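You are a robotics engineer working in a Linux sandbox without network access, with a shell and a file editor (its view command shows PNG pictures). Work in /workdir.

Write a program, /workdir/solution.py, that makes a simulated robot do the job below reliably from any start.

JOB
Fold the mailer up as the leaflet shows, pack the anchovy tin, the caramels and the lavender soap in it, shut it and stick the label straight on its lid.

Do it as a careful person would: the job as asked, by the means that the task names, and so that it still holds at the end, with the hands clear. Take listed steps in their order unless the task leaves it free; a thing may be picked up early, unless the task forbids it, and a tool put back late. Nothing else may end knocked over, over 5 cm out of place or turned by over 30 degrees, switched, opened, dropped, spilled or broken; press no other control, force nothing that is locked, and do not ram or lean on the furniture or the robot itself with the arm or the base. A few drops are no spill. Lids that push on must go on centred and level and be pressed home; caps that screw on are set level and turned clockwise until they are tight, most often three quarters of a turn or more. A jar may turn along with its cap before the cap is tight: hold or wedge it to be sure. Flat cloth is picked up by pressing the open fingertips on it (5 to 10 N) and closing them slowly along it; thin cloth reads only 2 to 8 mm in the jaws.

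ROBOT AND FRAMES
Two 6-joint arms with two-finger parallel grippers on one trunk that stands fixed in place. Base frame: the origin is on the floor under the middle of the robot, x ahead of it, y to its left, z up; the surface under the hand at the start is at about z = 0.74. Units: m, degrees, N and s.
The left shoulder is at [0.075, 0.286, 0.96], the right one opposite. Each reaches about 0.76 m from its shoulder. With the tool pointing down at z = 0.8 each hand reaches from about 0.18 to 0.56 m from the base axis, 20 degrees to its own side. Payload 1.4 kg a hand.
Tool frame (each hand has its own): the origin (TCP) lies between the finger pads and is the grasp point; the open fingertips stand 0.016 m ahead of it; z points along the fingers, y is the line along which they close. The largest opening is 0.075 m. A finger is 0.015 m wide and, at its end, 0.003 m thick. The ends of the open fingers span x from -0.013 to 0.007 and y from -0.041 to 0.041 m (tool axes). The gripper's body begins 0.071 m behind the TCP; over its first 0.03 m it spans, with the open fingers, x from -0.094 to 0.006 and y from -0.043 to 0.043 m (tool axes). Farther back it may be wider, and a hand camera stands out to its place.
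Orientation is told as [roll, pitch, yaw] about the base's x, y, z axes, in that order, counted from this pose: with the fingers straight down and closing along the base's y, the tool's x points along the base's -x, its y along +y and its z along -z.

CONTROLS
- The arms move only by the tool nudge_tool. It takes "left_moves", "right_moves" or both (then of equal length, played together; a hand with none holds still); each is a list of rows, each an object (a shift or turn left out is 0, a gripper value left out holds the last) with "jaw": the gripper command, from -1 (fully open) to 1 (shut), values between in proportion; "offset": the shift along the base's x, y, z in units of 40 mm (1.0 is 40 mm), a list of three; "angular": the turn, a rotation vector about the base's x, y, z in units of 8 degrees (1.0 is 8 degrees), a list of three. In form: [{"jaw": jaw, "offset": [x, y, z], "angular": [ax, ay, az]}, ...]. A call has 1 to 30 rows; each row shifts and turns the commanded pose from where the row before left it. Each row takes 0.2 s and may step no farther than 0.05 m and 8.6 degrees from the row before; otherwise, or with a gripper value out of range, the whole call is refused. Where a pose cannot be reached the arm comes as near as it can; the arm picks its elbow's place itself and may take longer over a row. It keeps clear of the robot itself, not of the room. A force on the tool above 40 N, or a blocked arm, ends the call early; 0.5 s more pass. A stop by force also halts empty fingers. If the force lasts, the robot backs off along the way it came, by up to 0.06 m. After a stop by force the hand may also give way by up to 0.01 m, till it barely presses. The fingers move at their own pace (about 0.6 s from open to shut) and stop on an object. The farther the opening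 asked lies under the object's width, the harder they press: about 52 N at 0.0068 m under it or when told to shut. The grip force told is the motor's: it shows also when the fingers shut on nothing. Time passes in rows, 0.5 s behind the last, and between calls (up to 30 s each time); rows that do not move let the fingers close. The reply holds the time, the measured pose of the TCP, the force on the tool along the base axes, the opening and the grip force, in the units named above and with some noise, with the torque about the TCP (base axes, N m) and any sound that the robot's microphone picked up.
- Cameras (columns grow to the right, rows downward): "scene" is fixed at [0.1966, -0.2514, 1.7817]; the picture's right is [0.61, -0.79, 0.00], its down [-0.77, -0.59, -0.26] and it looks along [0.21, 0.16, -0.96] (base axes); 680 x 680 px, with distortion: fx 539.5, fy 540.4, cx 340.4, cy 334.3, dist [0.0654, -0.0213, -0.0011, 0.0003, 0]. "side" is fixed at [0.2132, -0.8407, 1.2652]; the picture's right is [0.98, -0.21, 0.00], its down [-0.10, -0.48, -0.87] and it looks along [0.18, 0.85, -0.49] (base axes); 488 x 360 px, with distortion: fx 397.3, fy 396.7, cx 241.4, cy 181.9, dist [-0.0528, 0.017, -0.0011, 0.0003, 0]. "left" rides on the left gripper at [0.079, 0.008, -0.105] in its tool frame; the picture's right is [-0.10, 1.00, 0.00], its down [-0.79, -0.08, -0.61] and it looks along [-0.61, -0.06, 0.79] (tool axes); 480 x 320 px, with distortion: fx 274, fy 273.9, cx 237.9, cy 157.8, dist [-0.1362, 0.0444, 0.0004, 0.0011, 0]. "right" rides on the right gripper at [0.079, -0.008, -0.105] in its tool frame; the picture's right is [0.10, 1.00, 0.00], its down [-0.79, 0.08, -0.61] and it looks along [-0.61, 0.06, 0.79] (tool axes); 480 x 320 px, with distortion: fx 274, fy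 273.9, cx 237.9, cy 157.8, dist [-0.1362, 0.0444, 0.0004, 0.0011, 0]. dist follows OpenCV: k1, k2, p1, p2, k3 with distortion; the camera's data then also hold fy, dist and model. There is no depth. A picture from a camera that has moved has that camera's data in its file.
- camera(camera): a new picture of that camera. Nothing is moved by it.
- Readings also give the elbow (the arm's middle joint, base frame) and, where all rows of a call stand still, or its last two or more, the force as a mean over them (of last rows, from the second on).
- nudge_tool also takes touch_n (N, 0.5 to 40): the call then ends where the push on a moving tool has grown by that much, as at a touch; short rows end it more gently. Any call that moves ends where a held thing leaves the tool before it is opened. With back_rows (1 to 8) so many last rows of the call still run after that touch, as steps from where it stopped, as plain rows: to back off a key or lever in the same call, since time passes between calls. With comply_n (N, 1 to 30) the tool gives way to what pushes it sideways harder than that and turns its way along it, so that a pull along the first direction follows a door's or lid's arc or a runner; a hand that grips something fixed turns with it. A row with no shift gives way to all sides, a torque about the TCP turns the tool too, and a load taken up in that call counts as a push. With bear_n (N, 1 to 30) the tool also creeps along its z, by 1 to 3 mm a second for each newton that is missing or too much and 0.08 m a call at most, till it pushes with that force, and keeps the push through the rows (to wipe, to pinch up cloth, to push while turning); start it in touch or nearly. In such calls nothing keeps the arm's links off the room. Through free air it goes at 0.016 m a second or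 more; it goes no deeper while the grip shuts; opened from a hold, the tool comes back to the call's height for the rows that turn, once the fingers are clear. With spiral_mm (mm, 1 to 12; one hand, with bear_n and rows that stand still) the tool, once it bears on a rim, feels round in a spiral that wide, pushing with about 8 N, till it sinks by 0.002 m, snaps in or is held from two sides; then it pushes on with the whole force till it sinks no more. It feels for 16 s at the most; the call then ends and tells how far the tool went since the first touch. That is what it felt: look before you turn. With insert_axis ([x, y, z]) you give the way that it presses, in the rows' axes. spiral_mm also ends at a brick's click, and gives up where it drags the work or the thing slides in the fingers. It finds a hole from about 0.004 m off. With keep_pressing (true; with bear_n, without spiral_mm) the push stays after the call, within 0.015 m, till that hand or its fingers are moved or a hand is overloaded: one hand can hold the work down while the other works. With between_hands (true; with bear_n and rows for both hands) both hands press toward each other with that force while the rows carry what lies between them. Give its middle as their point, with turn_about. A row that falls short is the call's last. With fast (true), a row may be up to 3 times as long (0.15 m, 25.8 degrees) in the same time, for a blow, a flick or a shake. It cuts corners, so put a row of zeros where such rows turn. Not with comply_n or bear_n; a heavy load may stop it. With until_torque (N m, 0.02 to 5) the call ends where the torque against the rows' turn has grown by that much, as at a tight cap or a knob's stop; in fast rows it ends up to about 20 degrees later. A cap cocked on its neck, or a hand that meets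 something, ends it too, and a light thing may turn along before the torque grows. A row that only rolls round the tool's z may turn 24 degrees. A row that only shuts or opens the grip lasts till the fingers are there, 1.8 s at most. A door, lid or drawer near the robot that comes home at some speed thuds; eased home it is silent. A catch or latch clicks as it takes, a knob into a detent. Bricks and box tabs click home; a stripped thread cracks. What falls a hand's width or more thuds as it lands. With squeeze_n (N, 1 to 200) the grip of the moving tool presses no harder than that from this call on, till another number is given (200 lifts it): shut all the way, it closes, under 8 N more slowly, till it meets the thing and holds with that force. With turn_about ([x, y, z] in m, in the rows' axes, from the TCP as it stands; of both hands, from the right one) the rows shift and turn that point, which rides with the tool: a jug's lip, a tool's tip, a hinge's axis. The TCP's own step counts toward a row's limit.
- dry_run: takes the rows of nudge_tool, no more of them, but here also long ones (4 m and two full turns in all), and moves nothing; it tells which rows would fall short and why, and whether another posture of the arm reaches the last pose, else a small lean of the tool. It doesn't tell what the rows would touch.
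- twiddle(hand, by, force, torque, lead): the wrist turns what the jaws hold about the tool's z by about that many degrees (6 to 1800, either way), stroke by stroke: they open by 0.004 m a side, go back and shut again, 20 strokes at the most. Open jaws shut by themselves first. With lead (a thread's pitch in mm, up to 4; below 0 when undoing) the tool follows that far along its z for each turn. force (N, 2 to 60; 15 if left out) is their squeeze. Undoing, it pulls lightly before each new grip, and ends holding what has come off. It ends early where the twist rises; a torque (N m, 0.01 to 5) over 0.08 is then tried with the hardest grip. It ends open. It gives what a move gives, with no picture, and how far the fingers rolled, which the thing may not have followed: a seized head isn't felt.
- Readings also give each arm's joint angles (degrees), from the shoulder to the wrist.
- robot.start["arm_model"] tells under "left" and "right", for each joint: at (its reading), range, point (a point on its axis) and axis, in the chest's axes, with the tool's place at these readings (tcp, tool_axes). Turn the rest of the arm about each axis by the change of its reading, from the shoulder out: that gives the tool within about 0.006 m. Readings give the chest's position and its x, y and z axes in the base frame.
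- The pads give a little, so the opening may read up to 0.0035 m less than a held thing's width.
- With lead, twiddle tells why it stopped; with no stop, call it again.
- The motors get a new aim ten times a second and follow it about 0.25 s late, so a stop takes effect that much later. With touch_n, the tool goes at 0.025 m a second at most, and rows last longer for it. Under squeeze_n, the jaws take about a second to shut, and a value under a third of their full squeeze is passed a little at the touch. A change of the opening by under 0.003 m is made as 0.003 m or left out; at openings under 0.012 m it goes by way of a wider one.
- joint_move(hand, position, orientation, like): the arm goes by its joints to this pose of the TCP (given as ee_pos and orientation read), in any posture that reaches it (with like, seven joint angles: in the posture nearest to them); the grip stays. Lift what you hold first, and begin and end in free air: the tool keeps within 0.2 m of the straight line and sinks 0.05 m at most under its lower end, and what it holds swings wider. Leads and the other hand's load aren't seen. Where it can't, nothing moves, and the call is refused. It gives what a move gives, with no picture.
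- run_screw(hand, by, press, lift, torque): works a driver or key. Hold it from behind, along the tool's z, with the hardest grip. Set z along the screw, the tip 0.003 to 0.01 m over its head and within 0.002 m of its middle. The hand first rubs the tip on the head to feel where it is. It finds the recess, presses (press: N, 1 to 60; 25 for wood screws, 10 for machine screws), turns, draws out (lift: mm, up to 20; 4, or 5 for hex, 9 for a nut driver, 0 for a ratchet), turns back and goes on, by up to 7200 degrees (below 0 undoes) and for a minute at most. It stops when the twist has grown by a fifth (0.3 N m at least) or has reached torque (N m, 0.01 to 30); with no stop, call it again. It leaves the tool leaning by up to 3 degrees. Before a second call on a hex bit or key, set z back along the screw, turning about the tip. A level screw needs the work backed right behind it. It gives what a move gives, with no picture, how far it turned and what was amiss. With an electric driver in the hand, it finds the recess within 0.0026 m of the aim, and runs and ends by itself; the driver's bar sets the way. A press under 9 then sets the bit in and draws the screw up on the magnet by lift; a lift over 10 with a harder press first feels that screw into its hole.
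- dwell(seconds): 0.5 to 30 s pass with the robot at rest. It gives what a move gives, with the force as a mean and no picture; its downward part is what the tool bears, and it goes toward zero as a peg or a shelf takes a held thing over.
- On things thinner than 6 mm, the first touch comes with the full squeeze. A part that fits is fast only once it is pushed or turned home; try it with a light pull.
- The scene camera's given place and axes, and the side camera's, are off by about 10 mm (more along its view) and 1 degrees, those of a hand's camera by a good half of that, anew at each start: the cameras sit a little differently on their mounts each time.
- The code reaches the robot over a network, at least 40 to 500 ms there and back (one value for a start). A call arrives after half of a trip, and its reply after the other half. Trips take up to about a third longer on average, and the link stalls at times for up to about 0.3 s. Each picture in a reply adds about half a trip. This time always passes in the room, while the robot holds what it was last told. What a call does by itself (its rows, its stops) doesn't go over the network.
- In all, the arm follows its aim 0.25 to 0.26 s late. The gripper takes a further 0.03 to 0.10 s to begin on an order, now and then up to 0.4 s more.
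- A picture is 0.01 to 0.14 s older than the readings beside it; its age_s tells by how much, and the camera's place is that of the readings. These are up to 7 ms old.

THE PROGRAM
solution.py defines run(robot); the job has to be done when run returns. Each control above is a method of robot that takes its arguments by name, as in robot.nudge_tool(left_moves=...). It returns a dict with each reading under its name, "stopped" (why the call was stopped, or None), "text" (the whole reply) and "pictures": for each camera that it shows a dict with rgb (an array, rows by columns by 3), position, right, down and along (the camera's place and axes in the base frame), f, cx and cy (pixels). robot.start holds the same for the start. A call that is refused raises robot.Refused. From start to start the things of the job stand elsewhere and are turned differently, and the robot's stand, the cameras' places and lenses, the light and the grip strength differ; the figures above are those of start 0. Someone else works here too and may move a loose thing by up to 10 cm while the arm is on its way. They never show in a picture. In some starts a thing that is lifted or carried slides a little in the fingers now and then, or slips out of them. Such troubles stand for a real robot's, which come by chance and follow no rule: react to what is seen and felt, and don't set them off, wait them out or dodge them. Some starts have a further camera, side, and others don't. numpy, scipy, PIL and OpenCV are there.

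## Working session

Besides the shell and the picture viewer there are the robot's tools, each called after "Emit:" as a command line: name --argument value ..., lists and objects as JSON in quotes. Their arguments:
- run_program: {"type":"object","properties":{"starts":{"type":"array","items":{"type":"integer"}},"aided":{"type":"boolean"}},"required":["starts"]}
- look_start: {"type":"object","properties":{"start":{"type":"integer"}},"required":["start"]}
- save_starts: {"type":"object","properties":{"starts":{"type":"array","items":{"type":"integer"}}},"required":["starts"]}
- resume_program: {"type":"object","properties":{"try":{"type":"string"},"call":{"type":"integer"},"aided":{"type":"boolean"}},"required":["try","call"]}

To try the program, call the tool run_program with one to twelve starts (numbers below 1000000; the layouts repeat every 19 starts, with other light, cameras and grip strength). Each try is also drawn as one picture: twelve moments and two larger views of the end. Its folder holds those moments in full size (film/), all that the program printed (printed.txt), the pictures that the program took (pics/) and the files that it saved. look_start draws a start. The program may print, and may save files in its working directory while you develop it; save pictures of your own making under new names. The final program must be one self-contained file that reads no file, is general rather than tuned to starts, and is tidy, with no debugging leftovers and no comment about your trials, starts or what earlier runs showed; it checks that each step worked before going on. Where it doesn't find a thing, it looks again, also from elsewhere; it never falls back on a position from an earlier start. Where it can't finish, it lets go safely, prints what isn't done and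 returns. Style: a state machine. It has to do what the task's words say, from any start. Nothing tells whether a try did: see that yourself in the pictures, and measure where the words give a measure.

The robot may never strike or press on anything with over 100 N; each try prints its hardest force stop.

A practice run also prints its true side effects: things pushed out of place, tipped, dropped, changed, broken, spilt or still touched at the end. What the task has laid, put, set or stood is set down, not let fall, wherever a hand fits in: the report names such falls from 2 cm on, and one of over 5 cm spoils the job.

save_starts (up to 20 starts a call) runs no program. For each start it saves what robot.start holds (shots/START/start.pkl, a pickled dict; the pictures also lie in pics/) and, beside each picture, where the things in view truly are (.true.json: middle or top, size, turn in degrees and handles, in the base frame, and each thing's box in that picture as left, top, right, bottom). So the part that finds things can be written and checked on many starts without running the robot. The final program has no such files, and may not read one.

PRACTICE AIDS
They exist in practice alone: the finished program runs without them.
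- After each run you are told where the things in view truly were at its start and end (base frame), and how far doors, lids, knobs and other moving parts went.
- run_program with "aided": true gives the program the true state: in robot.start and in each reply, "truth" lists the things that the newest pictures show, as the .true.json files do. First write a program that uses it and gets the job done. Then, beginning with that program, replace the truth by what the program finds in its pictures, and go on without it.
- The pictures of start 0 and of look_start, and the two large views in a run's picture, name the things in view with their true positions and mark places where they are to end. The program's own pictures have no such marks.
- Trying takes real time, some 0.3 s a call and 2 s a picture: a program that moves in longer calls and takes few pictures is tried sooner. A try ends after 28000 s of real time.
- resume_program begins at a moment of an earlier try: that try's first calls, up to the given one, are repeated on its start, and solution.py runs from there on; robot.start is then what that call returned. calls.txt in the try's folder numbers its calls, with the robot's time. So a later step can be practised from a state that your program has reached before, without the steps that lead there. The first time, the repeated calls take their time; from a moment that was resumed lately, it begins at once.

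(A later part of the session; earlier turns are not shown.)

```bash
cd /workdir; cat src/e_fold.py
```

```text
# ---------------------------------------------------------------- folding

def pad(R, facing, opening=0.075):
    """The inner corner of that fingertip whose pad faces the given way."""
    return SPINE - np.array([0, opening / 2, 0]) * np.sign(R[:, 1] @ facing)


def behind_edge(T, edge, R, tip, depth):
    """The tool pose in which a finger lies against an edge of the panel T and reaches behind it."""
    along = R[:, 2] - max(0.0, R[:, 2] @ T[:3, 2]) * T[:3, 2]
    return tip_at(place(T, edge) + depth * unit(along), R, tip)


FLANK = np.array([-0.016, 0, 0.004])  # a point on the fingers' slanting edge


class Folder(Worker):
    """The moves that fold the mailer up. The hand that is named works; the other holds."""

    def __init__(self, hands):
        super().__init__(hands)
        self.locked = set()

    def hold(self, hand, x, y, R, force=20.0, height=0.1):
        """Press the mailer down with the shut fingers."""
        self.approach(hand, tip_at([x, y, 0.015], R), height, SHUT)
        self.go(hand, tip_at([x, y, CARD], R), step=0.005, push=-3 * UP)
        self.press(hand, -force * UP)

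    def let_go(self, hand, height=0.1):
        """Ease the push, and draw the fingers back along their length."""
        self.press(hand, -2 * UP)
        here = self.hands[hand].pose
        back = -here[:3, 2] / max(0.5, -here[2, 2])
        self.hands.go(hand, shifted(here, 0.012 * UP), step=0.006)
        self.hands.go(hand, shifted(here, 0.012 * UP + (height - 0.012) * back))

    def reach_edge(self, hand, edge, inward, R, force):
        """Set an open finger on the table beside a flat panel and push its pad against the cut edge.

        Gives the height at which the fingertip reads there.
        """
        arm = self.hands[hand]
        arm.contact = tip = pad(R, inward)
        self.go(hand, tip_at(edge - 0.011 * inward + 0.008 * UP, R, tip), step=0.008, rest=1, free=True)
        self.go(hand, tip_at(edge - 0.009 * inward, R, tip), step=0.003, push=-2.5 * UP, rest=1)
        ground = np.clip(place(arm.pose, tip)[2] - TABLE, -0.003, 0.004)
        self.trace("down", hand, tip)
        self.go(hand, tip_at(edge - 0.008 * inward + ground * UP, R, tip), push=-1.0 * UP)
        self.go(hand, tip_at(edge + ground * UP, R, tip), step=0.002, push=3 * inward - 1.0 * UP)
        self.press(hand, force * inward - 1.5 * UP)
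        self.trace("edge", hand, tip)
        self.press(hand, force * inward + 0.5 * UP)
        return ground

    def swing(self, hand, crease, goal, station, force=0.0, most=10.0, step=6.0, gain=150.0, rows=3):
        """Turn a crease to an angle; station(angle) gives the pose, the way the panel moves and a further push.

        The push that the crease needs is found on the way, from how far the fingertip trails.
        """
        arm, start = self.hands[hand], self.angles[crease]
        marks = np.linspace(start, goal, int(abs(goal - start) / step) + 2)
        for last, mark in zip(marks, marks[1:]):
            poses, normals, pushes = zip(*[station(a) for a in np.linspace(last, mark, rows + 1)[1:]])
            self.angles[crease] = mark
            for _ in range(3):
                self.follow({hand: poses}, pushes={hand: [p + force * n for p, n in zip(pushes, normals)]})
                lag = (place(arm.goal, arm.contact) - place(arm.pose, arm.contact)) @ self.box[:3, :3] @ normals[-1]
                self.trace(f"swing {mark:.0f} force {force:.1f}", hand, arm.contact)
                spent, force = force >= most, np.clip(force + gain * lag, 0.0, most)
                if lag < 0.006 or spent or not gain:
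                    break
                poses, normals, pushes = poses[-1:] * 2, normals[-1:] * 2, pushes[-1:] * 2
        return force

    def set_crease(self, hand, crease, station, force, seconds=8.0):
        """Hold a fold till it has set, and ease it back to where it will rest."""
        fold = self.angles[crease]
        self.hands.call("dwell", seconds=seconds)
        self.trace("held", hand, self.hands[hand].contact)
        rest = 0.62 * (fold - 5)
        angles = np.linspace(fold, rest - 4, int((fold - rest) / 6) + 2)[1:]
        poses, normals, _ = zip(*[station(a) for a in angles])
        self.angles[crease] = rest
        self.follow({hand: poses}, pushes={hand: [n * force * max(0.0, (a - rest) / (fold - rest) - 0.3) for a, n in zip(angles, normals)]})

    def leave(self, hand, away, distance=0.04):
        """Move off a panel, and back along the fingers."""
        arm = self.hands[hand]
        off = shifted(arm.goal, self.box[:3, :3] @ away)
        self.hands.go(hand, off, shifted(off, -distance * off[:3, 2]), step=0.015)
        arm.contact = TIP

    # ------------------------------------------------------------ front and back

    def crease_walls(self, hand):
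        """Crease the back wall by lifting all that lies before it, and the front wall on the way down."""
        s, helper = SIDE[hand], OTHER[hand]
        edge, ground = np.array([-0.1208, s * 0.036, 0.0]), 0.0

        def lifted(a):
            return inverse(folded({"back": a})["back"])

        def prying(a):
            T, R = lifted(a), sided(hand, -97, 5, -15)
            return tip_at(place(T, edge) + ground * UP, R, pad(R, AHEAD)), T[:3, 2], 8 * T[:3, 0]

        def resting(a):
            T, R = lifted(a), sided(hand, -92, 24, -24)
            return behind_edge(T, edge, R, pad(R, AHEAD), 0.018), T[:3, 2], T[:3, 0] * np.interp(a, [20, 50], [2.5, 0])

        def on_floor(a):
            return tip_at(place(lifted(a), [0.015, -s * 0.02, CARD + 0.001]), sided(helper, np.interp(a, [10, 35], [-20, -65]), 0, -32))

        self.approach(hand, shifted(prying(0)[0], [-0.012, 0, 0.03]), 0.06, OPEN)
        self.hold(helper, 0.092, -s * 0.02, sided(helper, -72, -5, -40), 20, 0.08)
        self.sight.root = "back"
        for lift in (34, 40, 44):
            if self.angles["back"] < 3:
                ground = self.reach_edge(hand, edge, AHEAD, prying(0)[0][:3, :3], 8)
                self.swing(hand, "back", 4, prying, 0.5, gain=0, step=4, rows=4)
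                self.swing(hand, "back", lift, prying, 1.5, most=3, step=6, gain=50, rows=4)
                self.hands.call("dwell", seconds=3)
                self.swing(hand, "back", 10, prying, 0.0, gain=0, step=12, rows=5)
                self.leave(hand, -0.012 * AHEAD, 0.0)
                self.check({("back",): (0, 24)})
        self.expect(self.angles["back"] > 5, "the front edge of the blank didn't come up")
        first = self.angles["back"] = np.clip(self.angles["back"] - 1, 7, 20)
        self.go(hand, shifted(resting(first)[0], [-0.02, 0, 0]), step=0.01, rest=1, free=True)
        self.hands[hand].contact = pad(resting(first)[0][:3, :3], AHEAD)
        self.go(hand, resting(first)[0], step=0.004, push=resting(first)[2])
        self.press(helper, -14 * UP)
        force = self.swing(hand, "back", 72, resting, 1.0, most=3, step=8, gain=50, rows=4)
        self.set_crease(hand, "back", resting, force, 6)

        rest = self.angles["back"]
        self.let_go(helper, 0.06)
        self.go(helper, shifted(on_floor(rest), 0.02 * UP), on_floor(rest), step=0.015, rest=1)
        down = np.linspace(rest, 7, 12)
        self.follow({helper: [on_floor(a) for a in down], hand: [resting(a - 1)[0] for a in down]})
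        self.trace("tipped", hand, self.hands[hand].contact)
        self.sight.root, self.angles["front"] = "floor", 20.0
        station = self.front_station(hand, 0.036, 3.0, 0.075)
        pose, normal, push = station(20)
        self.follow({helper: line(on_floor(7), on_floor(0), 0.0012), hand: [pose] * 5}, pushes={helper: -22 * UP, hand: push + 2 * normal})
        self.trace("pressed", hand, self.hands[hand].contact)
        self.swing(hand, "front", 40, station, 2.5, most=8, step=5, gain=150)
        self.press(helper, -15 * UP)
        force = self.swing(hand, "front", 70, station, 2.5, most=5, step=8, gain=100)
        self.set_crease(hand, "front", station, force, 5)
        self.leave(hand, -0.008 * AHEAD, 0.03)
        self.let_go(helper, 0.08)

    @staticmethod
    def front_station(hand, y, along, opening):
        def station(a):
            T = folded({"front": a})["front"]
            R = sided(hand, -92, np.interp(a, [60, 110, 150], [24, 5, 0]), -24)
            return (behind_edge(T, [-0.1208, SIDE[hand] * y, 0], R, pad(R, AHEAD, opening), 0.015), T[:3, 2],
                    T[:3, 0] * np.interp(a, [25, 55], [along, 0]))
        return station

    def overfold_front(self, hand, fold):
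        """Push the front wall far over, so that it springs back to upright."""
        helper, station = OTHER[hand], self.front_station(hand, 0.06, 1.5, 0.04)
        self.hold(helper, 0.015, SIDE[helper] * 0.075, sided(helper, -50, 0, -35), 18)
        self.approach(hand, shifted(station(self.angles["front"])[0], [-0.012, 0, 0]), 0.09, jaws_at(0.04))
        self.hands[hand].contact = pad(station(0)[0][:3, :3], AHEAD, 0.04)
        force = self.swing(hand, "front", fold, station, 1.0, most=5, step=10, gain=100)
        self.set_crease(hand, "front", station, force)
        self.leave(hand, -0.012 * AHEAD)
        self.let_go(helper, 0.08)

    def overfold_back(self, hand, fold):
        """Push the back wall over by a wing of the lid."""
        s, helper = SIDE[hand], OTHER[hand]

        def station(a):
            T = folded({**self.angles, "back": a})["lid"]
            R = sided(hand, 30, np.interp(a, [45, 80], [16, 3]), np.interp(a, [60, 110], [-58, -45]))
            return behind_edge(T, [0.185, s * 0.14, 0], R, SPINE, np.interp(a, [35, 60], [0.016, 0.025])), T[:3, 2], np.zeros(3)

        if self.angles["back"] < 52:
            self.hold(helper, -0.025, -s * 0.045, sided(helper, -90, 16, -28), 15)
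        else:
            self.hold(helper, -0.016, -s * 0.15, sided(helper, 30, 2, -39), 20)
        self.approach(hand, shifted(station(self.angles["back"] - 6)[0], s * 0.045 * LEFT), 0.05, SHUT)
        self.go(hand, station(self.angles["back"] - 6)[0], step=0.015, rest=1, free=True)
        self.trace("behind", hand, SPINE)
        self.hands[hand].contact = SPINE
        force = self.swing(hand, "back", fold, station, 0.5, most=3, step=8, gain=60)
        self.set_crease(hand, "back", station, force)
        self.go(hand, tip_at(place(station(self.angles["back"] - 6)[0], TIP) + s * 0.05 * LEFT, sided(hand, 30, 16, -50)))
        self.hands[hand].contact = TIP
        self.let_go(helper, 0.08)

    # ------------------------------------------------------------ ears

    def fold_ear(self, hand, end, fold):
        """Push an ear round low down, where the push hardly moves its wall."""
        s, ear, helper = SIDE[hand], f"{hand} {end} ear", OTHER[hand]
        x, spot, lean, swings = {
            "front": (-0.075, (0.018, -0.035), (120, 2, 26), [(58, 20, -13), (60, 16, -18), (50, 16, -17)]),
            "back": (0.075, (-0.036, -0.036), (80, -5, 34), [(40, -12, -30), (52, 12, -31), (62, 20, -29)]),
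        }[end]

        def station(a):
            T = folded({**self.angles, ear: a})[ear]
            R = sided(hand, *[np.interp(a, [0, 70, 145], k) for k in zip(*swings)])
            return tip_at(place(T, [x, s * 0.138, -0.005]), R), T[:3, 2], np.zeros(3)

        self.hold(helper, spot[0], s * spot[1], sided(hand, *lean), 22)
        self.approach(hand, shifted(station(self.angles[ear] - 18)[0], [0, 0.04 * s, 0.02]), 0.05, SHUT)
        self.go(hand, station(self.angles[ear] - 18)[0], step=0.012, rest=1, free=True)
        force = self.swing(hand, ear, fold, station, 0.7, most=3, step=10, gain=80)
        self.set_crease(hand, ear, station, min(force, 1.2))
        self.leave(hand, -0.012 * station(self.angles[ear])[1], 0.08)
        self.let_go(helper)

    # ------------------------------------------------------------ sides

    def bend_side(self, hand, outer, roll):
        """Take a side strip to be bent so; gives the pose of its inner wall."""
        self.angles.update({hand + " outer": outer, hand + " top": roll / 2, hand + " inner": roll / 2})
        return folded(self.angles)[hand + " inner"]

    def strip_end(self, hand):
        """How high the end of a side strip stands."""
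        return place(folded(self.angles)[hand + " inner"], [0, SIDE[hand] * 0.227, 0])[2]

    def pry_side(self, hand):
        """Lift the end of a flat strip by its cut edge, far enough for it to stay a little raised."""
        s, ground = SIDE[hand], 0.0
        edge, inward, R = np.array([-0.014, s * 0.227, 0.0]), -s * LEFT, sided(hand, 4, 21, -5)

        def prying(a):
            end = place(self.bend_side(hand, 1, 2 * a), edge)
            chord = unit(np.array([edge[0], s * 0.0983, 0]) - end)
            return tip_at(end + ground * UP, R, pad(R, inward)), s * np.cross(chord, AHEAD), chord * np.interp(a, [15, 25], [9, 7])

        self.approach(hand, shifted(prying(0)[0], -0.012 * inward + 0.03 * UP), 0.06, OPEN)
        ground = self.reach_edge(hand, edge, inward, R, 9)
        self.angles[hand + " inner"] = 0.0
        self.swing(hand, hand + " inner", 3, prying, 0.5, gain=0, step=3.5, rows=4)
        self.swing(hand, hand + " inner", 22, prying, 1.5, most=3, step=4, gain=50, rows=4)
        self.hands.call("dwell", seconds=3)
        self.swing(hand, hand + " inner", 10, prying, 0.0, gain=0, step=7.5, rows=5)
        self.leave(hand, -0.015 * inward, 0.0)
        self.check({(hand + " top", hand + " inner"): (0, 22)})

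    def raise_side(self, hand):
        """Get a finger under the raised end of a strip, pinch it, and crease its outer wall."""
        s, arm, helper = SIDE[hand], self.hands[hand], OTHER[hand]
        edge, inward, opening = np.array([-0.005, s * 0.227, 0.0]), -s * LEFT, 0.05

        def under(k):
            T = self.bend_side(hand, outer + k * (18 - outer), roll + k * (24 - roll))
            R = sided(hand, 0, 15, np.interp(k, [0, 1], [-32, -42]))
            depth = min(0.03, (place(T, edge)[2] - 0.003) / -R[2, 2])
            return behind_edge(T, edge, R, pad(R, inward, opening), depth), T[:3, 2], -s * T[:3, 1]

        def pinched(*bends):
            T = self.bend_side(hand, *bends)
            return tip_at(place(T, [-0.002, s * 0.197, CARD / 2]), T[:3, :3] @ rx(-s * 90) @ aim(0, 20, 0))

        self.hold(helper, 0.0, -s * 0.035, sided(helper, -100, 9, -25), 22)
        for _ in range(3):
            if self.strip_end(hand) < 0.011:
                self.pry_side(hand)
        self.expect(self.strip_end(hand) >= 0.011, f"the end of the {hand} strip didn't come up")
        outer, roll = self.angles[hand + " outer"], self.angles[hand + " top"] + self.angles[hand + " inner"]
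        first = under(0)[0]
        if length(place(self.box @ first, TIP) - arm.tip) > 0.07:
            self.approach(hand, shifted(first, -0.025 * inward + 0.02 * UP), 0.06, jaws_at(opening))
        self.go(hand, shifted(first, -0.025 * inward + 0.002 * UP), step=0.01, jaw=jaws_at(opening), rest=1, free=True)
        arm.contact = pad(first[:3, :3], inward, opening)
        self.go(hand, first, step=0.005, push=1.5 * inward)
        self.trace("under", hand, arm.contact)
        for k in (0.33, 0.66, 1.0):
            pose, normal, push = under(k)
            self.go(hand, pose, step=0.006, push=push + 1.2 * normal)
        arm.contact = TIP
        self.go(hand, pinched(25, 27), step=0.004, jaw=SHUT, squeeze_n=20, rest=4)
        self.trace(f"pinched {arm.opening}", hand)
        for stops in (np.linspace((25, 27), (55, 16), 8), np.linspace((55, 16), (86, 8), 8)):
            self.follow({hand: [pinched(*a) for a in stops[1:]]}, pushes={hand: 1.5 * inward})
        self.hands.call("dwell", seconds=6)
        self.trace("held", hand)
        self.follow({hand: [pinched(*a) for a in np.linspace((86, 8), (50, 16), 8)[1:]]})
        self.hands.grip(hand, jaws_at(0.03), squeeze_n=200)
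        self.leave(hand, np.zeros(3), 0.05)
        self.let_go(helper)

    def draw_ears(self, hand):
        """Lay the open fingers across two ears and close them: that pulls the front and the back upright."""
        s, R = SIDE[hand], sided(hand, 90, 0, -46)
        heights, openings = np.linspace(0.064, 0.053, 11), np.linspace(0.072, 0.032, 11)
        over = [tip_at([0, s * 0.099, z], R, FLANK) for z in heights]
        self.approach(hand, shifted(over[0], 0.012 * UP), 0.10, jaws_at(openings[0]))
        self.hands[hand].contact = FLANK
        self.go(hand, over[0], step=0.004, push=-2 * UP)
        self.press(hand, -7 * UP)
        self.follow({hand: over[1:]}, {hand: jaws_at(openings[1:])}, {hand: -12 * UP}, rest=2)
        self.trace("drawn", hand, FLANK)

    @staticmethod
    def on_side(hand, x=0.0):
        """The pose in which the shut fingers lie on top of a finished side."""
        return tip_at([x, SIDE[hand] * 0.092, 0.067], rz(-SIDE[hand] * 14) @ sided(hand, 90, 0, -43), FLANK)

    def press_side(self, hand, force=25.0, x=0.0):
        self.approach(hand, shifted(self.on_side(hand, x), 0.013 * UP), 0.10, SHUT)
        self.hands[hand].contact = FLANK
        self.go(hand, self.on_side(hand, x), step=0.004, push=-2 * UP)
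        self.press(hand, -force * UP, 10)
        self.trace("home", hand, FLANK)

    def lift_off(self, hand):
        """Take the fingers off the top of a side."""
        self.press(hand, -2 * UP, 4)
        self.hands.go(hand, shifted(self.hands[hand].goal, 0.03 * UP), step=0.008)
        self.hands[hand].contact = TIP

    def roll_side(self, hand):
        """One open finger turns the inner wall over while the other backs the outer wall."""
        s, helper = SIDE[hand], OTHER[hand]
        # For each stop: the place of each fingertip outward and up (mm), and the push outward and up (N).
        stops = [[172, 64, 211, 25, 0, 0], [150, 76, 189, 37, -0.7, 0.3], [122, 85, 161, 46, -1.2, 0.1],
                 [92, 85, 131, 46, -2.2, -1.2], [84, 81, 121, 44, -2.4, -2.6], [77, 75, 113, 42, -1.5, -3.6],
                 [70, 59, 102, 36, 0, -3.6], [65, 43, 101, 33, 0, -3], [66, 31, 101, 27, 0, -3], [73, 24, 101, 23, 0, -2]]

        def station(stop):
            lead, trail = np.array([[-8, s * stop[0], stop[1]], [-8, s * stop[2], stop[3]]]) / 1000
            R = rx(-s * np.degrees(np.arctan2(stop[1] - stop[3], stop[2] - stop[0]))) @ aim(0, 24, 0)
            return tip_at((lead + trail) / 2, R), jaws_at(min(0.075, length(lead - trail))), [0, s * stop[4], stop[5]]

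        if helper in self.locked:
            self.press_side(helper)
        else:
            self.draw_ears(helper)
        first = station(stops[0])[0]
        self.approach(hand, shifted(first, [0, s * 0.035, 0.02]), 0.05, OPEN)
        self.go(hand, first, rest=1, free=True)
        self.hands.heard = ""
        for last, stop in zip(stops, stops[1:]):
            poses, jaws, pushes = zip(*[station(k) for k in np.linspace(last, stop, 5)[1:]])
            self.follow({hand: poses}, {hand: jaws}, {hand: pushes}, squeeze_n=25)
            self.trace(f"rolled {stop[:4]} {self.hands[hand].opening}", hand)
        self.bend_side(hand, 90, 176)
        self.lock_side(hand)
        self.lift_off(helper)

    def lock_side(self, hand):
        """Pinch the double wall lightly and let the pads slide down it: that draws the tabs into their slots."""
        arm = self.hands[hand]

        def astride(z):
            return tip_at([-0.008, SIDE[hand] * 0.095, z], aim(0, 24, 0))

        self.go(hand, astride(0.031), step=0.0012, jaw=SHUT, rest=2, squeeze_n=200)
        self.trace(f"pinched {arm.opening}", hand)
        for squeeze in (10, 13, 8):
            self.hands.grip(hand, jaws_at(0.018), squeeze_n=200)
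            if "click" in self.hands.heard:
                break
            self.go(hand, astride(0.031), step=0.004, rest=1)
            self.hands.grip(hand, SHUT, squeeze_n=squeeze)
            self.trace(f"pinched {arm.opening}", hand)
            for push, z in zip((8, 13, 17, 20, 23, 26, 29), np.linspace(0.031, 0.013, 7)):
                self.go(hand, astride(z), step=0.002, push=-push * UP, rest=1)
                self.trace(f"slid {push} {arm.opening}", hand)
                if "click" in self.hands.heard or arm.tip[2] < TABLE + 0.012:
                    break
            self.go(hand, astride(arm.tip[2] - TABLE), rest=2)
        self.hands.grip(hand, jaws_at(0.035), squeeze_n=200)
        self.go(hand, shifted(astride(0.085), [-0.012, -SIDE[hand] * 0.003, 0]))
        if "click" in self.hands.heard:
            self.press_side(hand)
            self.lift_off(hand)
            self.locked.add(hand)
```

```bash
cd /workdir; cat src/f_pack.py src/g_lid.py; cat dev/reh.py
```

```text
# ---------------------------------------------------------------- the goods

GRASP = tip_at([-0.003, 0, 0.006], aim(0, 28, 0))  # the tool in the frame of a thing that it holds


def rim(name):
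    """Points round a good, in its own frame."""
    corners = rectangle(*GOODS[name]["size"][:2])
    return np.c_[np.vstack([corners, (corners + np.roll(corners, 1, 0)) / 2]), [0.009] * 8]


class Packer(Folder):
    """The moves that carry the goods."""

    def find_good(self, name, stirred=0.002):
        self.take_views()
        if not self.locate(name, stirred):
            self.sight.heights.pop(name, None)
            self.seek([name])

    def near_good(self, name, tool):
        """Travel to a pose in a good's frame, and make sure there that it has stayed."""
        hand, aimed = GOODS[name]["hand"], self.sight.pose(name) @ tool
        self.travel(hand, aimed, 0.09, OPEN)
        self.take_views([hand, "scene"])
        if not self.locate(name, 0.002) or length((self.sight.pose(name) @ tool - aimed)[:3, 3]) > 0.015:
            raise Moved(f"the {name} has moved")

    def grasps(self, name, poses):
        """For poses of a good, the better of the two ways to take it, in its own frame, and the room that this leaves."""
        router, ways = self.router(GOODS[name]["hand"], OPEN, but=[name]), np.array([GRASP, frame(R=rz(180)) @ GRASP])
        rooms = np.array([np.minimum(router.room(poses @ way), router.room(poses @ shifted(way, 0.07 * UP))) for way in ways])
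        return ways[rooms.argmax(0)], rooms.max(0)

    def places(self, name, turned=False):
        """Places on the table where a good could lie and be taken, and how much room it would have on a straight way there."""
        here, s = self.sight.pose(name), SIDE[GOODS[name]["hand"]]
        spots = plane(0.2, 0.6, 0.0, 0.64, TABLE, 0.025).reshape(-1, 3) * [1, s, 1]
        spots = spots[np.all([spots @ normal > offset + 0.06 for normal, offset in self.edges + [(AHEAD, 0.1)]], 0)]
        outward = np.degrees(np.arctan2(spots[:, 1] - s * 0.3, spots[:, 0] - 0.06))
        poses = np.array([frame(spot, rz(yaw) if turned else here[:3, :3]) for spot, yaw in zip(spots, outward)])
        slabs = self.solids(name) + [Slab(self.box @ T, PANELS[panel][3], CARD) for panel, T in self.panels().items()]
        points = np.linspace(place(here, rim(name)), place(poses, rim(name)), 12)
        rooms = np.min([np.minimum(slab.distance(points), slab.distance(points - 0.008 * UP)).min(-1) for slab in slabs], 0)
        fit = (rooms[-1] > 0.03) & (self.grasps(name, poses)[1] > 0.018)
        return poses[fit], rooms[1:, fit].min(0) - min(rooms[0, 0] - 0.002, 0.008)

    def drag(self, name, to):
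        """Slide a good along the table, with the fingertips pressed on its top."""
        hand, top = GOODS[name]["hand"], GOODS[name]["size"][2] * UP
        here, router = self.sight.pose(name), self.router(hand, SHUT, but=[name])
        outward = np.degrees(np.arctan2(here[1, 3] - SIDE[hand] * 0.3, here[0, 3] - 0.06))
        R = max((rz(outward + yaw) @ aim(0, lean, 0) for lean in (25, 35, 12, 45) for yaw in (0, -25, 25)), key=lambda R: min(
            0.025, router.room([tip_at(p + top, R, SPINE) for p in np.linspace(here[:3, 3], to, 6)]).min()))
        self.near_good(name, inverse(here) @ tip_at(here[:3, 3] + top + 0.025 * UP, R, SPINE))
        start = self.sight.pose(name)[:3, 3]
        self.hands.go(hand, tip_at(start + top + 0.008 * UP, R, SPINE), step=0.006, jaw=SHUT, rest=3, squeeze_n=200)
        self.hands.go(hand, tip_at(start + top, R, SPINE), step=0.004, push=-4 * UP, rest=1)
        self.hands.go(hand, tip_at(to + top, R, SPINE), step=0.008, push=-4 * UP + 1.5 * unit(to - start), rest=1)
        self.trace("dragged", hand)
        self.sight.suppose(name, frame(np.r_[place(self.hands[hand].pose, SPINE)[:2], TABLE], here[:3, :3]), 0.004, 10)
        self.let_go(hand, 0.08)
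        self.hands.grip(hand, OPEN)
        self.find_good(name)

    def fetch(self, name):
        """Draw a good to where it can be taken, if it can't be where it lies."""
        for _ in range(3):
            here = self.sight.pose(name)
            if self.grasps(name, here[None])[1][0] > 0.008:
                return
            poses, room = self.places(name)
            self.expect(len(poses), f"there is no place to take the {name} from")
            self.drag(name, poses[(length(poses[:, :3, 3] - here[:3, 3]) - 30 * np.minimum(room, 0)).argmin(), :3, 3])

    def holding(self, name):
        return abs(self.hands[GOODS[name]["hand"]].opening - GOODS[name]["size"][1]) < 0.008

    def pick(self, name):
        hand = GOODS[name]["hand"]
        self.fetch(name)
        grasp = self.grasps(name, self.sight.pose(name)[None])[0][0]
        self.near_good(name, shifted(grasp, 0.035 * UP))
        tool = self.sight.pose(name) @ grasp
        self.hands.go(hand, shifted(tool, 0.022 * UP), tool, step=0.008, rest=1, free=True)
        self.hands.settle(hand)
        self.hands.grip(hand, SHUT, squeeze_n=14)
        self.trace(f"gripped {self.hands[hand].opening}", hand)
        self.expect(self.holding(name), f"the {name} isn't in the jaws")
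        del self.sight.heights[name]
        self.loads[hand], self.hands.carrying = place(inverse(GRASP), rim(name) * [0.85, 0.75, 1]), True

    def put(self, name, pose, height, lean=0.0):
        """Carry a good at a height and set it down; with a lean, its one long edge comes first."""
        hand, width = GOODS[name]["hand"], GOODS[name]["size"][1]
        tool = pose @ frame(UP * width / 2 * np.sin(np.radians(abs(lean))), rx(lean)) @ GRASP
        self.travel(hand, shifted(tool, 0.008 * UP), height)
        self.expect(self.holding(name), f"the {name} has slipped out")
        self.hands.settle(hand)
        self.hands.go(hand, tool, step=0.003, push=-1.5 * UP, rest=1)
        self.trace(f"set {self.hands[hand].opening}", hand)
        self.release(hand, width + 0.005)
        self.hands.go(hand, shifted(tool, pose[:3, :3] @ rx(lean) @ (0.025 * UP)), step=0.007)
        self.sight.suppose(name, pose, 0.004, 4)
        self.rise(hand, 0.09)

    def release(self, hand, opening):
        self.hands.carrying = False
        self.loads.pop(hand, None)
        self.hands.grip(hand, jaws_at(min(opening, 0.075)), squeeze_n=200)

    def clear_away(self, name, busy):
        """Move a good away from some points: slide it if there is a free way, else carry it."""
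        self.find_good(name)
        for turned in (False, True):
            poses, room = self.places(name, turned)
            apart = length(poses[:, None, :2, 3] - busy[:, :2]).min(1, initial=1.0)
            worth = np.minimum(apart, 0.2) - 0.15 * length(poses[:, :3, 3] - self.sight.pose(name)[:3, 3])
            free = (room > 0) & (apart > 0.11)
            if not turned and free.any():
                return self.drag(name, poses[np.where(free, worth, -1).argmax(), :3, 3])
        self.expect(len(poses), f"there is no place to put the {name} aside")
        self.pick(name)
        self.put(name, poses[worth.argmax()], 0.035)

    @staticmethod
    def bed(name):
        return frame([0.004, GOODS[name]["bed"], CARD])

    def packed(self, name):
        return name in self.sight.heights and (abs(place(inverse(self.box), self.sight.pose(name)[:3, 3])[:2]) < [0.045, 0.08]).all()

    def pack(self, name):
        self.find_good(name)
        self.pick(name)
        self.put(name, self.box @ self.bed(name), 0.095, GOODS[name]["lean"])


# ---------------------------------------------------------------- the lid and the label

LID_TOP = 0.0657
LABEL_PLACE = frame([0.0, -0.02, LID_TOP])  # as the leaflet shows it from above


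def across(tilt, lean=30.0):
    """Axes of the right tool with its jaws across the lid's edge."""
    return aim(0, tilt, 0) @ DOWN @ aim(90, 0, lean)


class Closer(Packer):
    """The moves that shut the mailer and label it."""

    def fold_wing(self, hand, fold):
        s, wing, helper = SIDE[hand], hand + " wing", OTHER[hand]
        swings = [(48, -6, -32), (46, -2, -31), (40, 39, -30)]

        def station(a):
            lid = self.angles["lid"] + np.interp(a, [0, 18, 45, 90, 155], [0, 11, 8, 2, -5])
            T = folded({**self.angles, wing: a, "lid": lid})[wing]
            R = sided(hand, *[np.interp(a, [0, 75, 155], k) for k in zip(*swings)])
            return tip_at(place(T, [0.176, s * 0.129, -0.005]), R), T[:3, 2], np.zeros(3)

        self.press_side(helper, 18, -0.015)
        self.approach(hand, shifted(station(self.angles[wing] - 18)[0], [0, 0.04 * s, 0.01]), 0.12, SHUT)
        self.go(hand, station(self.angles[wing] - 18)[0], step=0.012, rest=1, free=True)
        self.hands.settle(hand)
        force = self.swing(hand, wing, fold, station, 2.0, most=4.5, step=10, gain=100)
        self.set_crease(hand, wing, station, min(force, 1.5))
        self.leave(hand, -0.012 * station(self.angles[wing])[1], 0.06)
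        self.lift_off(helper)

    def crease_tuck(self, fold):
        """Pinch the tuck flap and turn it forward about its crease, while the lid is bent back."""
        def pinched(lid, tuck, depth=0.25):
            T = folded({**self.angles, "lid": lid, "tuck": tuck})["tuck"]
            return tip_at(place(T, [depth, 0.0, CARD / 2]), across(self.angles["back"] - 90 + lid + tuck, 34))

        def bend(*stops):
            for last, stop in zip(stops, stops[1:]):
                marks = np.linspace(last, stop, 7)[1:]
                self.angles.update(lid=stop[0], tuck=stop[1])
                self.follow({"right": [pinched(*m[:2]) for m in marks]}, pushes={"right": [m[2] * AHEAD for m in marks]})
                self.trace(f"bent {stop}", "right")

        self.press_side("left", 20, -0.015)
        self.approach("right", shifted(pinched(self.angles["lid"], self.angles["tuck"], 0.257), -0.1 * LEFT), 0.15, jaws_at(0.04))
        lid, tuck = self.angles["lid"], self.angles["tuck"]
        self.go("right", pinched(lid, tuck), step=0.012, rest=1, free=True)
        self.hands.settle("right")
        self.hands.grip("right", SHUT, squeeze_n=30)
        self.trace(f"pinched {self.hands['right'].opening}", "right")
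        bend((lid, tuck, 0), *[stop for stop in ((-3, 28, 2.2), (-10, 66, 3.0)) if stop[1] > tuck + 10], (-22, fold, 3.4))
        self.hands.call("dwell", seconds=8)
        bend((-22, fold, 3.4), (-8, 78, 1.2), (2, 58, -0.5))
        self.hands.grip("right", jaws_at(0.03), squeeze_n=200)
        self.go("right", pinched(0, 58, 0.305), step=0.015)
        self.lift_off("left")

    def shut_lid(self, tuck):
        """Lead the open right fingertips, one on the tuck flap and one behind the lid.

        The flap is bent no farther than it takes to get it in: its spring holds the lid shut.
        """
        # For each stop: the angles of the lid and the flap; how far (mm) from their crease the one tip lies on the
        # flap, and the other down the lid and off it; and the push (N) down the lid and into it.
        stops = [[0, 44, 38, -26, 16, 0, 0], [2, 63, 36, -14, 16, 1.2, 0], [6, 80, 35, -2, 14, 2.8, -0.3], [9, 96, 34, 12, 7, 3.7, -0.5],
                 [12, tuck - 8, 34, 22, 0, 4, -0.3], [30, tuck - 6, 34, 24, 0, 3.6, 2.0], [45, tuck - 5, 34, 26, 0, 2.8, 2.2],
                 [56, tuck, 34, 27, 0, 2.5, 2.2], [69, tuck, 33, 27, 0, 2, 2.4], [73, 75, 27, 26, 0, 0.5, 3],
                 [81, 25, 22, 25, 0, 0, 3.5], [91, -8, 22, 24, 0, 0, 7]]

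        def station(stop):
            panels = folded({**self.angles, "lid": stop[0], "tuck": stop[1]})
            lead = place(panels["tuck"], [0.2368 + stop[2] / 1000, 0.015, 0])
            trail = place(panels["lid"], [0.2368 - stop[3] / 1000, 0.015, -stop[4] / 1000])
            R = across(np.degrees(np.arctan2(trail[2] - lead[2], trail[0] - lead[0])))
            return tip_at((lead + trail) / 2, R), jaws_at(length(lead - trail)), panels["lid"][:3, :3] @ [-stop[5], 0, stop[6]]

        first, jaw, _ = station(stops[0])
        self.approach("right", first, 0.205, jaw)
        self.hands.settle("right")
        for last, stop in zip(stops, stops[1:]):
            poses, jaws, pushes = zip(*[station(k) for k in np.linspace(last, stop, 5)[1:]])
            self.angles.update(lid=stop[0], tuck=max(stop[1], 90))
            self.follow({"right": poses}, {"right": jaws}, {"right": pushes}, squeeze_n=20)
            self.trace(f"forked {stop[:5]} {self.hands['right'].opening}", "right")
        self.hands.call("dwell", seconds=15)
        self.let_go("right", 0.05)

    def peel_label(self, lean):
        """Pinch the free end of the label and draw it off the feeder."""
        def at(x, z, tilt):
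            return self.sight.pose("feeder") @ tip_at([x, 0, z], across(tilt, lean))

        router = self.router("right", jaws_at(0.03), but=["feeder"])
        tilt = max((50, 56, 62, 68, 45), key=lambda t: min(0.015, router.room([at(-0.075, 0.078, t), at(-0.03, 0.165, t)]).min()))
        aimed = at(-0.075, 0.078, tilt)
        self.travel("right", aimed, 0.11, jaws_at(0.03))
        self.take_views(["right", "scene"])
        if not self.locate("feeder", 0.001) or length((at(-0.075, 0.078, tilt) - aimed)[:3, 3]) > 0.012:
            raise Moved("the label feeder has moved")
        self.hands.go("right", at(-0.06, 0.076, tilt), at(-0.032, 0.073, tilt), step=0.006, rest=1, free=True)
        self.hands.settle("right")
        self.hands.grip("right", SHUT, squeeze_n=20)
        self.trace(f"pinched {self.hands['right'].opening}", "right")
        self.hands.go("right", at(-0.034, 0.095, tilt), at(-0.03, 0.125, tilt), at(-0.03, 0.165, tilt + 5), step=0.005, rest=1)
        self.loads["right"] = place(inverse(tip_at([0, 0, 0], across(90, lean))), [[x, y, 0] for x in (0.03, 0.07) for y in (-0.04, 0.04)])

    def lay_label(self, lean):
        """Set the far edge of the label on the lid, and lower the rest about it."""
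        def arc(a):
            return LABEL_PLACE @ tip_at([0.048 - 0.073 * np.cos(np.radians(a)), 0, 0.073 * np.sin(np.radians(a))], across(55, lean))

        self.approach("right", shifted(arc(42), 0.025 * UP), 0.16)
        self.go("right", shifted(arc(42), 0.008 * UP), step=0.008, rest=1, free=True)
        self.hands.settle("right")
        self.follow({"right": [arc(a) for a in np.linspace(42, 22, 8)]}, rest=1)
        self.follow({"right": [arc(a) for a in np.linspace(22, 3, 8)]}, pushes={"right": -1.5 * UP}, rest=1)
        self.loads.pop("right", None)
        self.go("right", shifted(arc(3), [0.004, 0, 0.006]), step=0.002, jaw=jaws_at(0.014), squeeze_n=200, rest=2)
        self.go("right", shifted(arc(3), [-0.012, 0, 0.008]), step=0.002, rest=2)
        self.go("right", shifted(arc(3), [-0.035, 0, 0.012]), step=0.003, rest=2)

    def dab_label(self, where=LABEL_PLACE):
        """Press the label on all over with the open fingertips, from its far edge to its near one."""
        def at(x, z):
            return where @ tip_at([x, 0, z], aim(0, 12, 0), SPINE)

        self.approach("right", at(0.036, 0.03), 0.11, jaws_at(0.022))
        for opening in (0.022, 0.066):
            self.go("right", at(0.036, 0.012), jaw=jaws_at(opening), rest=2)
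            for x in np.linspace(0.039, -0.041, 8):
                self.follow({"right": [at(x, z) for z in (0.008, 0.003, 0, 0, 0, 0, 0.002, 0.008)]},
                            pushes={"right": [-force * UP for force in (0, 0, 3, 8, 8, 8, 0, 0)]})
        self.rise("right", 0.12)
from devrun import *
from sol import *
from lay import things
import copy
class Puppet:
    def __init__(s,h): s.goal=tip_at([-0.05,SIDE[h]*0.25,TABLE+0.16],aim(0,5,-15*SIDE[h]));s.push=np.zeros(3);s.contact=TIP;s.opening=0.0
    pose=property(lambda s:s.goal)
    tip=property(lambda s:place(s.goal,TIP))
class Reh(Hands):
    def __init__(s): s.arms={h:Puppet(h) for h in HANDS};s.frames=[];s.heard='';s.reply={'left_grip_force':0,'right_grip_force':0}
    def call(s,*a,**k): pass
    def settle(s,*a,**k): pass
    def anchor(s,*a,**k): pass
    def grip(s,h,jaw,**k): s[h].opening=(1-jaw)*0.0375
    def follow(s,paths,jaws=None,rest=0,pushes=None,**k):
        n=max(len(p) for p in paths.values())
        for h,j in (jaws or {}).items():
            if j is not None: s.grip(h,np.mean(j))
        for k in list(range(n-1,-1,-4))[::-1]:
            for h,p in paths.items():
                u=(pushes or {}).get(h);u=np.zeros(3) if u is None else np.asarray(u,float)
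                s[h].goal=p[min(k,len(p)-1)];s[h].push=u if u.ndim==1 else u[min(k,len(p)-1)]
            F=folded(s.f.angles);L=inverse(F['back']) if s.f.lifted else np.eye(4)
            card=np.vstack([place(s.f.box@L@F[n],np.c_[p[3],0*p[3][:,0]]) for n,p in PANELS.items()])
            s.frames.append(dict(T=[s[h].goal for h in HANDS],push=[s[h].push for h in HANDS],at=[place(s[h].goal,s[h].contact) for h in HANDS],open=[s[h].opening for h in HANDS],card=card))
class RF(TOP()):
    def travel(s,hand,pose,height,jaw=None):
        above=shifted(pose,UP*max(0.0,TABLE+height-place(pose,TIP)[2]))
        s.hands.follow({hand:[above]},{hand:jaw});s.hands.follow({hand:[pose]})
    def park(s,hand,height=0): s.hands.follow({hand:[Puppet(hand).goal]})
    def trace(s,*a,**k): pass
    def look(s): pass
def side(f,h,first):
    o=OTHER[h];f.park(h);f.hold_floor(o);f.pry_side(h);f.crease_side(h);f.let_go(o,0.1);f.bend_side(h,50,16)
    f.draw_ears(o) if first else f.press_home(o)
    f.roll_side(h);f.lock_side(h);f.bend_side(h,90,180);f.press_home(h);f.lift_off(h);f.lift_off(o)
def record(steps):
    hs=Reh();f=hs.f=RF(hs);f.box=on_table(0,0,0);out={}
    for name,fn,after in steps:
        hs.frames=[];fn(f);f.angles.update(after);fr=hs.frames;out[name]={k:np.array([x[k] for x in fr]) for k in fr[0]}
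        for h in HANDS: f.park(h)
    return out
COARSE=np.flatnonzero((RADII>=0.025)|((BALLS[:,0]==3)&(BALLS[:,3]>0.005))|((abs(BALLS[:,3]+0.086)<1e-4)&(abs(BALLS[:,2])>0.02))|(BALLS[:,1]==-0.1))
BIG=RADII[COARSE]>=0.025
st=pickle.load(open('/workdir/shots/5/start.pkl','rb'));ARM={h:Arm(h,st) for h in HANDS}
def grid(xs,ys,yaws):
    G=np.array(np.meshgrid(xs,ys,yaws,indexing='ij')).reshape(3,-1).T
    return G,np.array([frame([x,y,0],rz(a)) for x,y,a in G])
def boxdist(P,T,half):
    L=(P-T[:3,3])@T[:3,:3];e=abs(L)-half;return length(np.maximum(e,0))+np.minimum(e.max(-1),0)
def own(rec,B):
    """margins that don't depend on the layout"""
    out={};S={}
    for i,h in enumerate(HANDS):
        a=ARM[h];T=B[:,None]@rec['T'][:,i];q=a.posture(T);_,p,ax=a.chain(q)
        at=np.einsum('mij,nj->mni',B[:,:3,:3],rec['at'][:,i])+B[:,None,:3,3];push=np.einsum('mij,nj->mni',B[:,:3,:3],rec['push'][:,i])
        qc=q+(np.cross(ax,at[...,None,:]-p)*push[...,None,:]).sum(-1)/STIFFNESS
        out[h[0]+'room']=np.minimum(a.room(q),a.room(qc)+4).min(1)*0.003
        S[h]=balls_at(a,qc,rec['open'][:,i],BALLS[COARSE]);b=S[h]
        e=np.stack([b[...,0]-0.16,np.maximum(b[...,2]-0.865,0.79-b[...,2])],-1);tr=length(np.maximum(e,0))+np.minimum(e.max(-1),0)
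        sh=length(np.stack([b[...,0]-0.065,abs(b[...,1])-0.3,np.maximum(b[...,2]-0.96,0)],-1))-0.055
        out[h[0]+'body']=(np.minimum(tr,sh)-RADII[COARSE]).min((1,2))
        S[h+'at']=np.where(push[...,2:]<-0.9,at,[1,0,0]);S[h]=balls_at(a,q,rec['open'][:,i],BALLS[COARSE]).astype(np.float32)
    r=RADII[COARSE][BIG];l,g=S['left'][:,:,BIG],S['right'][:,:,BIG]
    d2=(l*l).sum(-1)[...,None]+(g*g).sum(-1)[...,None,:]-2*l@np.swapaxes(g,-1,-2)
    out['hands']=(np.sqrt(np.maximum(d2,0))-r[:,None]-r).min((1,2,3))
    c=np.unique(np.round(rec['card'].reshape(-1,3)/0.01),axis=0)*0.01
    S['card']=np.einsum('mij,nj->mni',B[:,:3,:3],c)+B[:,None,:3,3]
    return out,S
EDGE=[.21,.19,.19,.20,.14,.20,.31,.22,.25,.26,.26,.20,.23,.21,.23,.22,.20,.19,.22]
LEAF=[(.748,.25,.736,-.21),(.612,.40,.68,-.03),(.70,.27,.728,-.17),(.688,.16,.648,-.27),(.584,.196,.664,-.23),(.688,.08,.684,-.36),(.824,.448,.792,.016),(.684,.34,.708,-.09),(.74,.26,.768,-.17),(.8,.18,.78,-.25),(.72,.47,.792,.05),(.68,.3,.656,-.14),(.752,.32,.74,-.11),(.736,.31,.744,-.13),(.72,.28,.728,-.15),(.752,.24,.748,-.19),(.74,.27,.724,-.16),(.664,.05,.696,-.38),(.732,.36,.72,-.08)]
def obstacles(s):
    t=things(s)['label'];L=on_table(*t['centre'][:2],t['yaw']+90);a,b=np.reshape(LEAF[s],(2,2));d=a-b
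    return {'feed':(L@frame([0.022,0,0.0375]),np.array([0.074,0.06,0.0375])),'leaf':(on_table(*(a+b)/2,np.degrees(np.arctan2(-d[0],d[1])))@frame(R=ry(20))@frame([0.03,0,0.15]),np.array([0.03,0.22,0.15]))}
def outer(S,B,s):
    out={}
    for n,(T,half) in obstacles(s).items():
        out[n]=np.minimum(*[(boxdist(S[h],T,half)-RADII[COARSE]).min((1,2)) for h in HANDS]);out[n+'card']=boxdist(S['card'],T,half).min(1)
    out['edge']=np.minimum(np.minimum(S['leftat'][...,0].min(1),S['rightat'][...,0].min(1))+0.01,B[:,0,3]-0.03)-EDGE[s]
    return out
STEPS=[('walls',lambda f:f.crease_walls(),dict(back=42,front=40)),('back1',lambda f:f.overfold_back(100),dict(back=59)),('front',lambda f:f.overfold_front(142),dict(front=85)),('back2',lambda f:f.overfold_back(145),dict(back=86))]
for e in ('front','back'):
    for h in HANDS: STEPS.append((f'ear{h[0]}{e[0]}',lambda f,h=h,e=e:f.fold_ear(h,e,142),{}))
STEPS+=[('sideR',lambda f:side(f,'right',True),{}),('sideL',lambda f:side(f,'left',False),dict(front=90,back=90))]
STEPS+=[('wing'+h[0],lambda f,h=h:f.fold_wing(h,155),{}) for h in HANDS]+[('tuck',lambda f:f.crease_tuck(),{}),('shut',lambda f:f.shut_lid(),{})]
def mirror(rec):
    M=np.diag([1,-1,1,1.]);m=np.array([1,-1,1.])
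    return dict(T=M@rec['T'][:,::-1]@M,push=rec['push'][:,::-1]*m,at=rec['at'][:,::-1]*m,open=rec['open'][:,::-1],card=rec['card']*m)
def reach(rec,B):
    return np.min([ARM[h].room(ARM[h].posture(B[:,None]@rec['T'][::3,i])).min(1) for i,h in enumerate(HANDS)],0)
```

Emit:
run_program --starts '[5]' --aided true

```text
start 5: the program ran to its end; ended at 93 s after 58 calls; force stops 0; side effects: none; picture: runs/069_start5/film.png
truly, at the start (base frame, m): mailer middle [0.387, -0.059, 0.741], turned -102.0 degrees; anchovy tin middle [0.393, 0.273, 0.749], turned -74.0 degrees; mailer inside top [0.391, -0.06, 0.743], turned -102.0 degrees; caramels middle [0.613, 0.199, 0.749], turned 107.0 degrees; lavender soap middle [0.326, -0.37, 0.749], turned 77.0 degrees; label middle [0.448, -0.416, 0.815], turned -95.0 degrees; mailer left front ear middle [0.326, 0.078, 0.741], turned to -0.0 degrees (shut 90.0, open 0.0); mailer front wall middle [0.299, -0.04, 0.741], turned to 0.0 degrees (shut 90.0, open 0.0); mailer left outer wall middle [0.415, 0.068, 0.741], turned to -0.0 degrees (shut 90.0, open 0.0); mailer right front ear middle [0.274, -0.159, 0.741], turned to -0.0 degrees (shut 90.0, open 0.0); mailer left wall top middle [0.422, 0.102, 0.741], turned to 0.0 degrees (shut 90.0, open 0.0); mailer right outer wall middle [0.359, -0.186, 0.741], turned to -0.0 degrees (shut 90.0, open 0.0); mailer right wall top middle [0.352, -0.22, 0.741], turned to 0.0 degrees (shut 90.0, open 0.0); mailer left inner wall middle [0.429, 0.135, 0.741], turned to 0.0 degrees (shut 90.0, open 0.0); mailer right inner wall middle [0.345, -0.254, 0.741], turned to 0.0 degrees (shut 90.0, open 0.0); mailer right back ear middle [0.448, -0.197, 0.741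], turned to 0.0 degrees (shut 90.0, open 0.0)
truly, at the end (base frame, m): mailer middle [0.387, -0.059, 0.741], turned -102.0 degrees; anchovy tin middle [0.393, 0.273, 0.749], turned -74.0 degrees; mailer inside top [0.391, -0.06, 0.743], turned -102.0 degrees; caramels middle [0.613, 0.199, 0.749], turned 107.0 degrees; lavender soap middle [0.326, -0.37, 0.749], turned 77.0 degrees; label middle [0.448, -0.416, 0.815], turned -95.0 degrees; label feeder middle [0.484, -0.419, 0.777], turned -95.0 degrees; mailer right inner wall middle [0.345, -0.254, 0.741], turned to 0.0 degrees (shut 90.0, open 0.0); mailer right wall top middle [0.352, -0.22, 0.741], turned to 0.0 degrees (shut 90.0, open 0.0); mailer right outer wall middle [0.359, -0.186, 0.741], turned to -0.0 degrees (shut 90.0, open 0.0); mailer right front ear middle [0.274, -0.159, 0.741], turned to -0.0 degrees (shut 90.0, open 0.0); mailer right back ear middle [0.448, -0.197, 0.741], turned to 0.0 degrees (shut 90.0, open 0.0)
truly, parts that move: mailer left front ear turns from 90 (shut) to 0 (open) degrees: -0 at the start, -0 to -0 on the way, -0 at the end; mailer front wall turns from 90 (shut) to 0 (open) degrees: 0 at the start, 0 to 0 on the way, 0 at the end; mailer left outer wall turns from 90 (shut) to 0 (open) degrees: -0 at the start, -0 to -0 on the way, -0 at the end; mailer right front ear turns from 90 (shut) to 0 (open) degrees: -0 at the start, -0 to -0 on the way, -0 at the end; mailer left wall top turns from 90 (shut) to 0 (open) degrees: 0 at the start, 0 to 0 on the way, 0 at the end; mailer right outer wall turns from 90 (shut) to 0 (open) degrees: -0 at the start, -0 to -0 on the way, -0 at the end; mailer right wall top turns from 90 (shut) to 0 (open) degrees: 0 at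 the start, 0 to 0 on the way, 0 at the end; mailer left inner wall turns from 90 (shut) to 0 (open) degrees: 0 at the start, 0 to 0 on the way, 0 at the end
0.3 3.5s
  [15] locate mailer 125 0.95
  [15] SEE mailer  387 -56 y-11.7 err -0 3 0.3 0.1s
  [17] locate mailer 112 0.97
  [17] SEE mailer  385 -55 y-11.6 err -2 4 0.4 0.1s
  [19] locate mailer 87 0.99
  [19] SEE mailer  382 -55 y-11.4 err -5 4 0.6 0.1s
  [21] locate mailer 134 0.97
  [21] SEE mailer  381 -55 y-11.4 err -6 4 0.6 0.1s
  [23] locate mailer 100 1.00
  [23] SEE mailer  380 -56 y-11.3 err -7 3 0.7 0.1s
  [25] locate mailer 92 0.93
  [25] SEE mailer  380 -56 y-11.3 err -7 3 0.7 0.1s
  [27] locate mailer 86 0.94
  [27] SEE mailer  381 -55 y-11.4 err -6 4 0.6 0.1s
  [29] locate mailer 105 0.95
  [29] SEE mailer  381 -55 y-11.4 err -6 4 0.6 0.1s
  [34] locate mailer 120 0.90
  [34] SEE mailer  382 -53 y-11.3 err -5 6 0.7 0.1s
  [36] locate mailer 122 0.93
  [36] SEE mailer  382 -52 y-11.3 err -5 7 0.7 0.1s
  [38] locate mailer 109 0.90
  [38] SEE mailer  381 -53 y-11.3 err -6 6 0.7 0.1s
  [40] locate mailer 136 0.95
  [40] SEE mailer  381 -53 y-11.3 err -6 6 0.7 0.1s
  [42] locate mailer 116 1.00
  [42] SEE mailer  381 -53 y-11.3 err -6 6 0.7 0.1s
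  [44] locate mailer 97 0.95
  [44] SEE mailer  381 -53 y-11.4 err -6 6 0.6 0.1s
  [46] locate mailer 111 0.92
  [46] SEE mailer  381 -53 y-11.4 err -6 6 0.6 0.1s
  [48] locate mailer 122 0.91
  [48] SEE mailer  381 -53 y-11.4 err -6 6 0.6 0.1s
  [58] search leaflet 0.46
  [58] search leaflet 0.46
  [58] locate mailer 469 0.99
  [58] SEE mailer  381 -53 y-11.3 err -6 6 0.7 0.3s
  [58] search feeder 1.24
  [58] locate feeder 87 0.93
  [58] SEE feeder  448 -406 y-3.8 err -0 10 1.2 1.0s
  [58] search anchovy tin 0.92
  [58] locate anchovy tin 68 0.97
  [58] SEE anchovy tin  381 277 y107.0 err -12 4 1.0 1.2s
  [58] search caramels 1.06
  [58] locate caramels 60 1.00
  [58] SEE caramels  602 208 y107.9 err -11 9 0.9 1.2s
  [58] search lavender soap 1.26
  [58] locate lavender soap 72 1.00
  [58] SEE lavender soap  325 -363 y77.6 err -1 7 0.6 1.2s
edges [(array([1., 0., 0.]), np.float64(0.201)), (array([-0.,  1.,  0.]), np.float64(-0.744)), (array([ 0., -1.,  0.]), np.float64(-0.624))] leaflet [ 680. -130.] 0.0
--- snapshot at call 58
left [-0.6  0.   0.4  0.6  0.7  0.3] [ 0.1  0.4  0.  -0.1 -0.3  0. ] [0.  0.1 0.1 0.3 0.2 0. ] [-1.2 -0.4  0.  -0.4 -1.2 -0.3] [ 0.7  0.1 -0.4  0.7 -1.6 -0.3] [ 0.1 -0.5  0.9 -0.6 -0.1 -0.3]
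right [ 0.5 -0.8  0.5 -1.5 -0.7 -1.1] [ 0.2  0.8  0.  -0.3 -0.7  0.2] [0.  0.4 0.3 0.7 0.5 0. ] [-0.9  0.1 -0.1  0.  -0.1 -0.9] [-0.8 -0.3 -0.9 -0.6 -1.1 -0.4] [-0.7 -1.8 -0.8 -1.2  0.3 -0.9]
```

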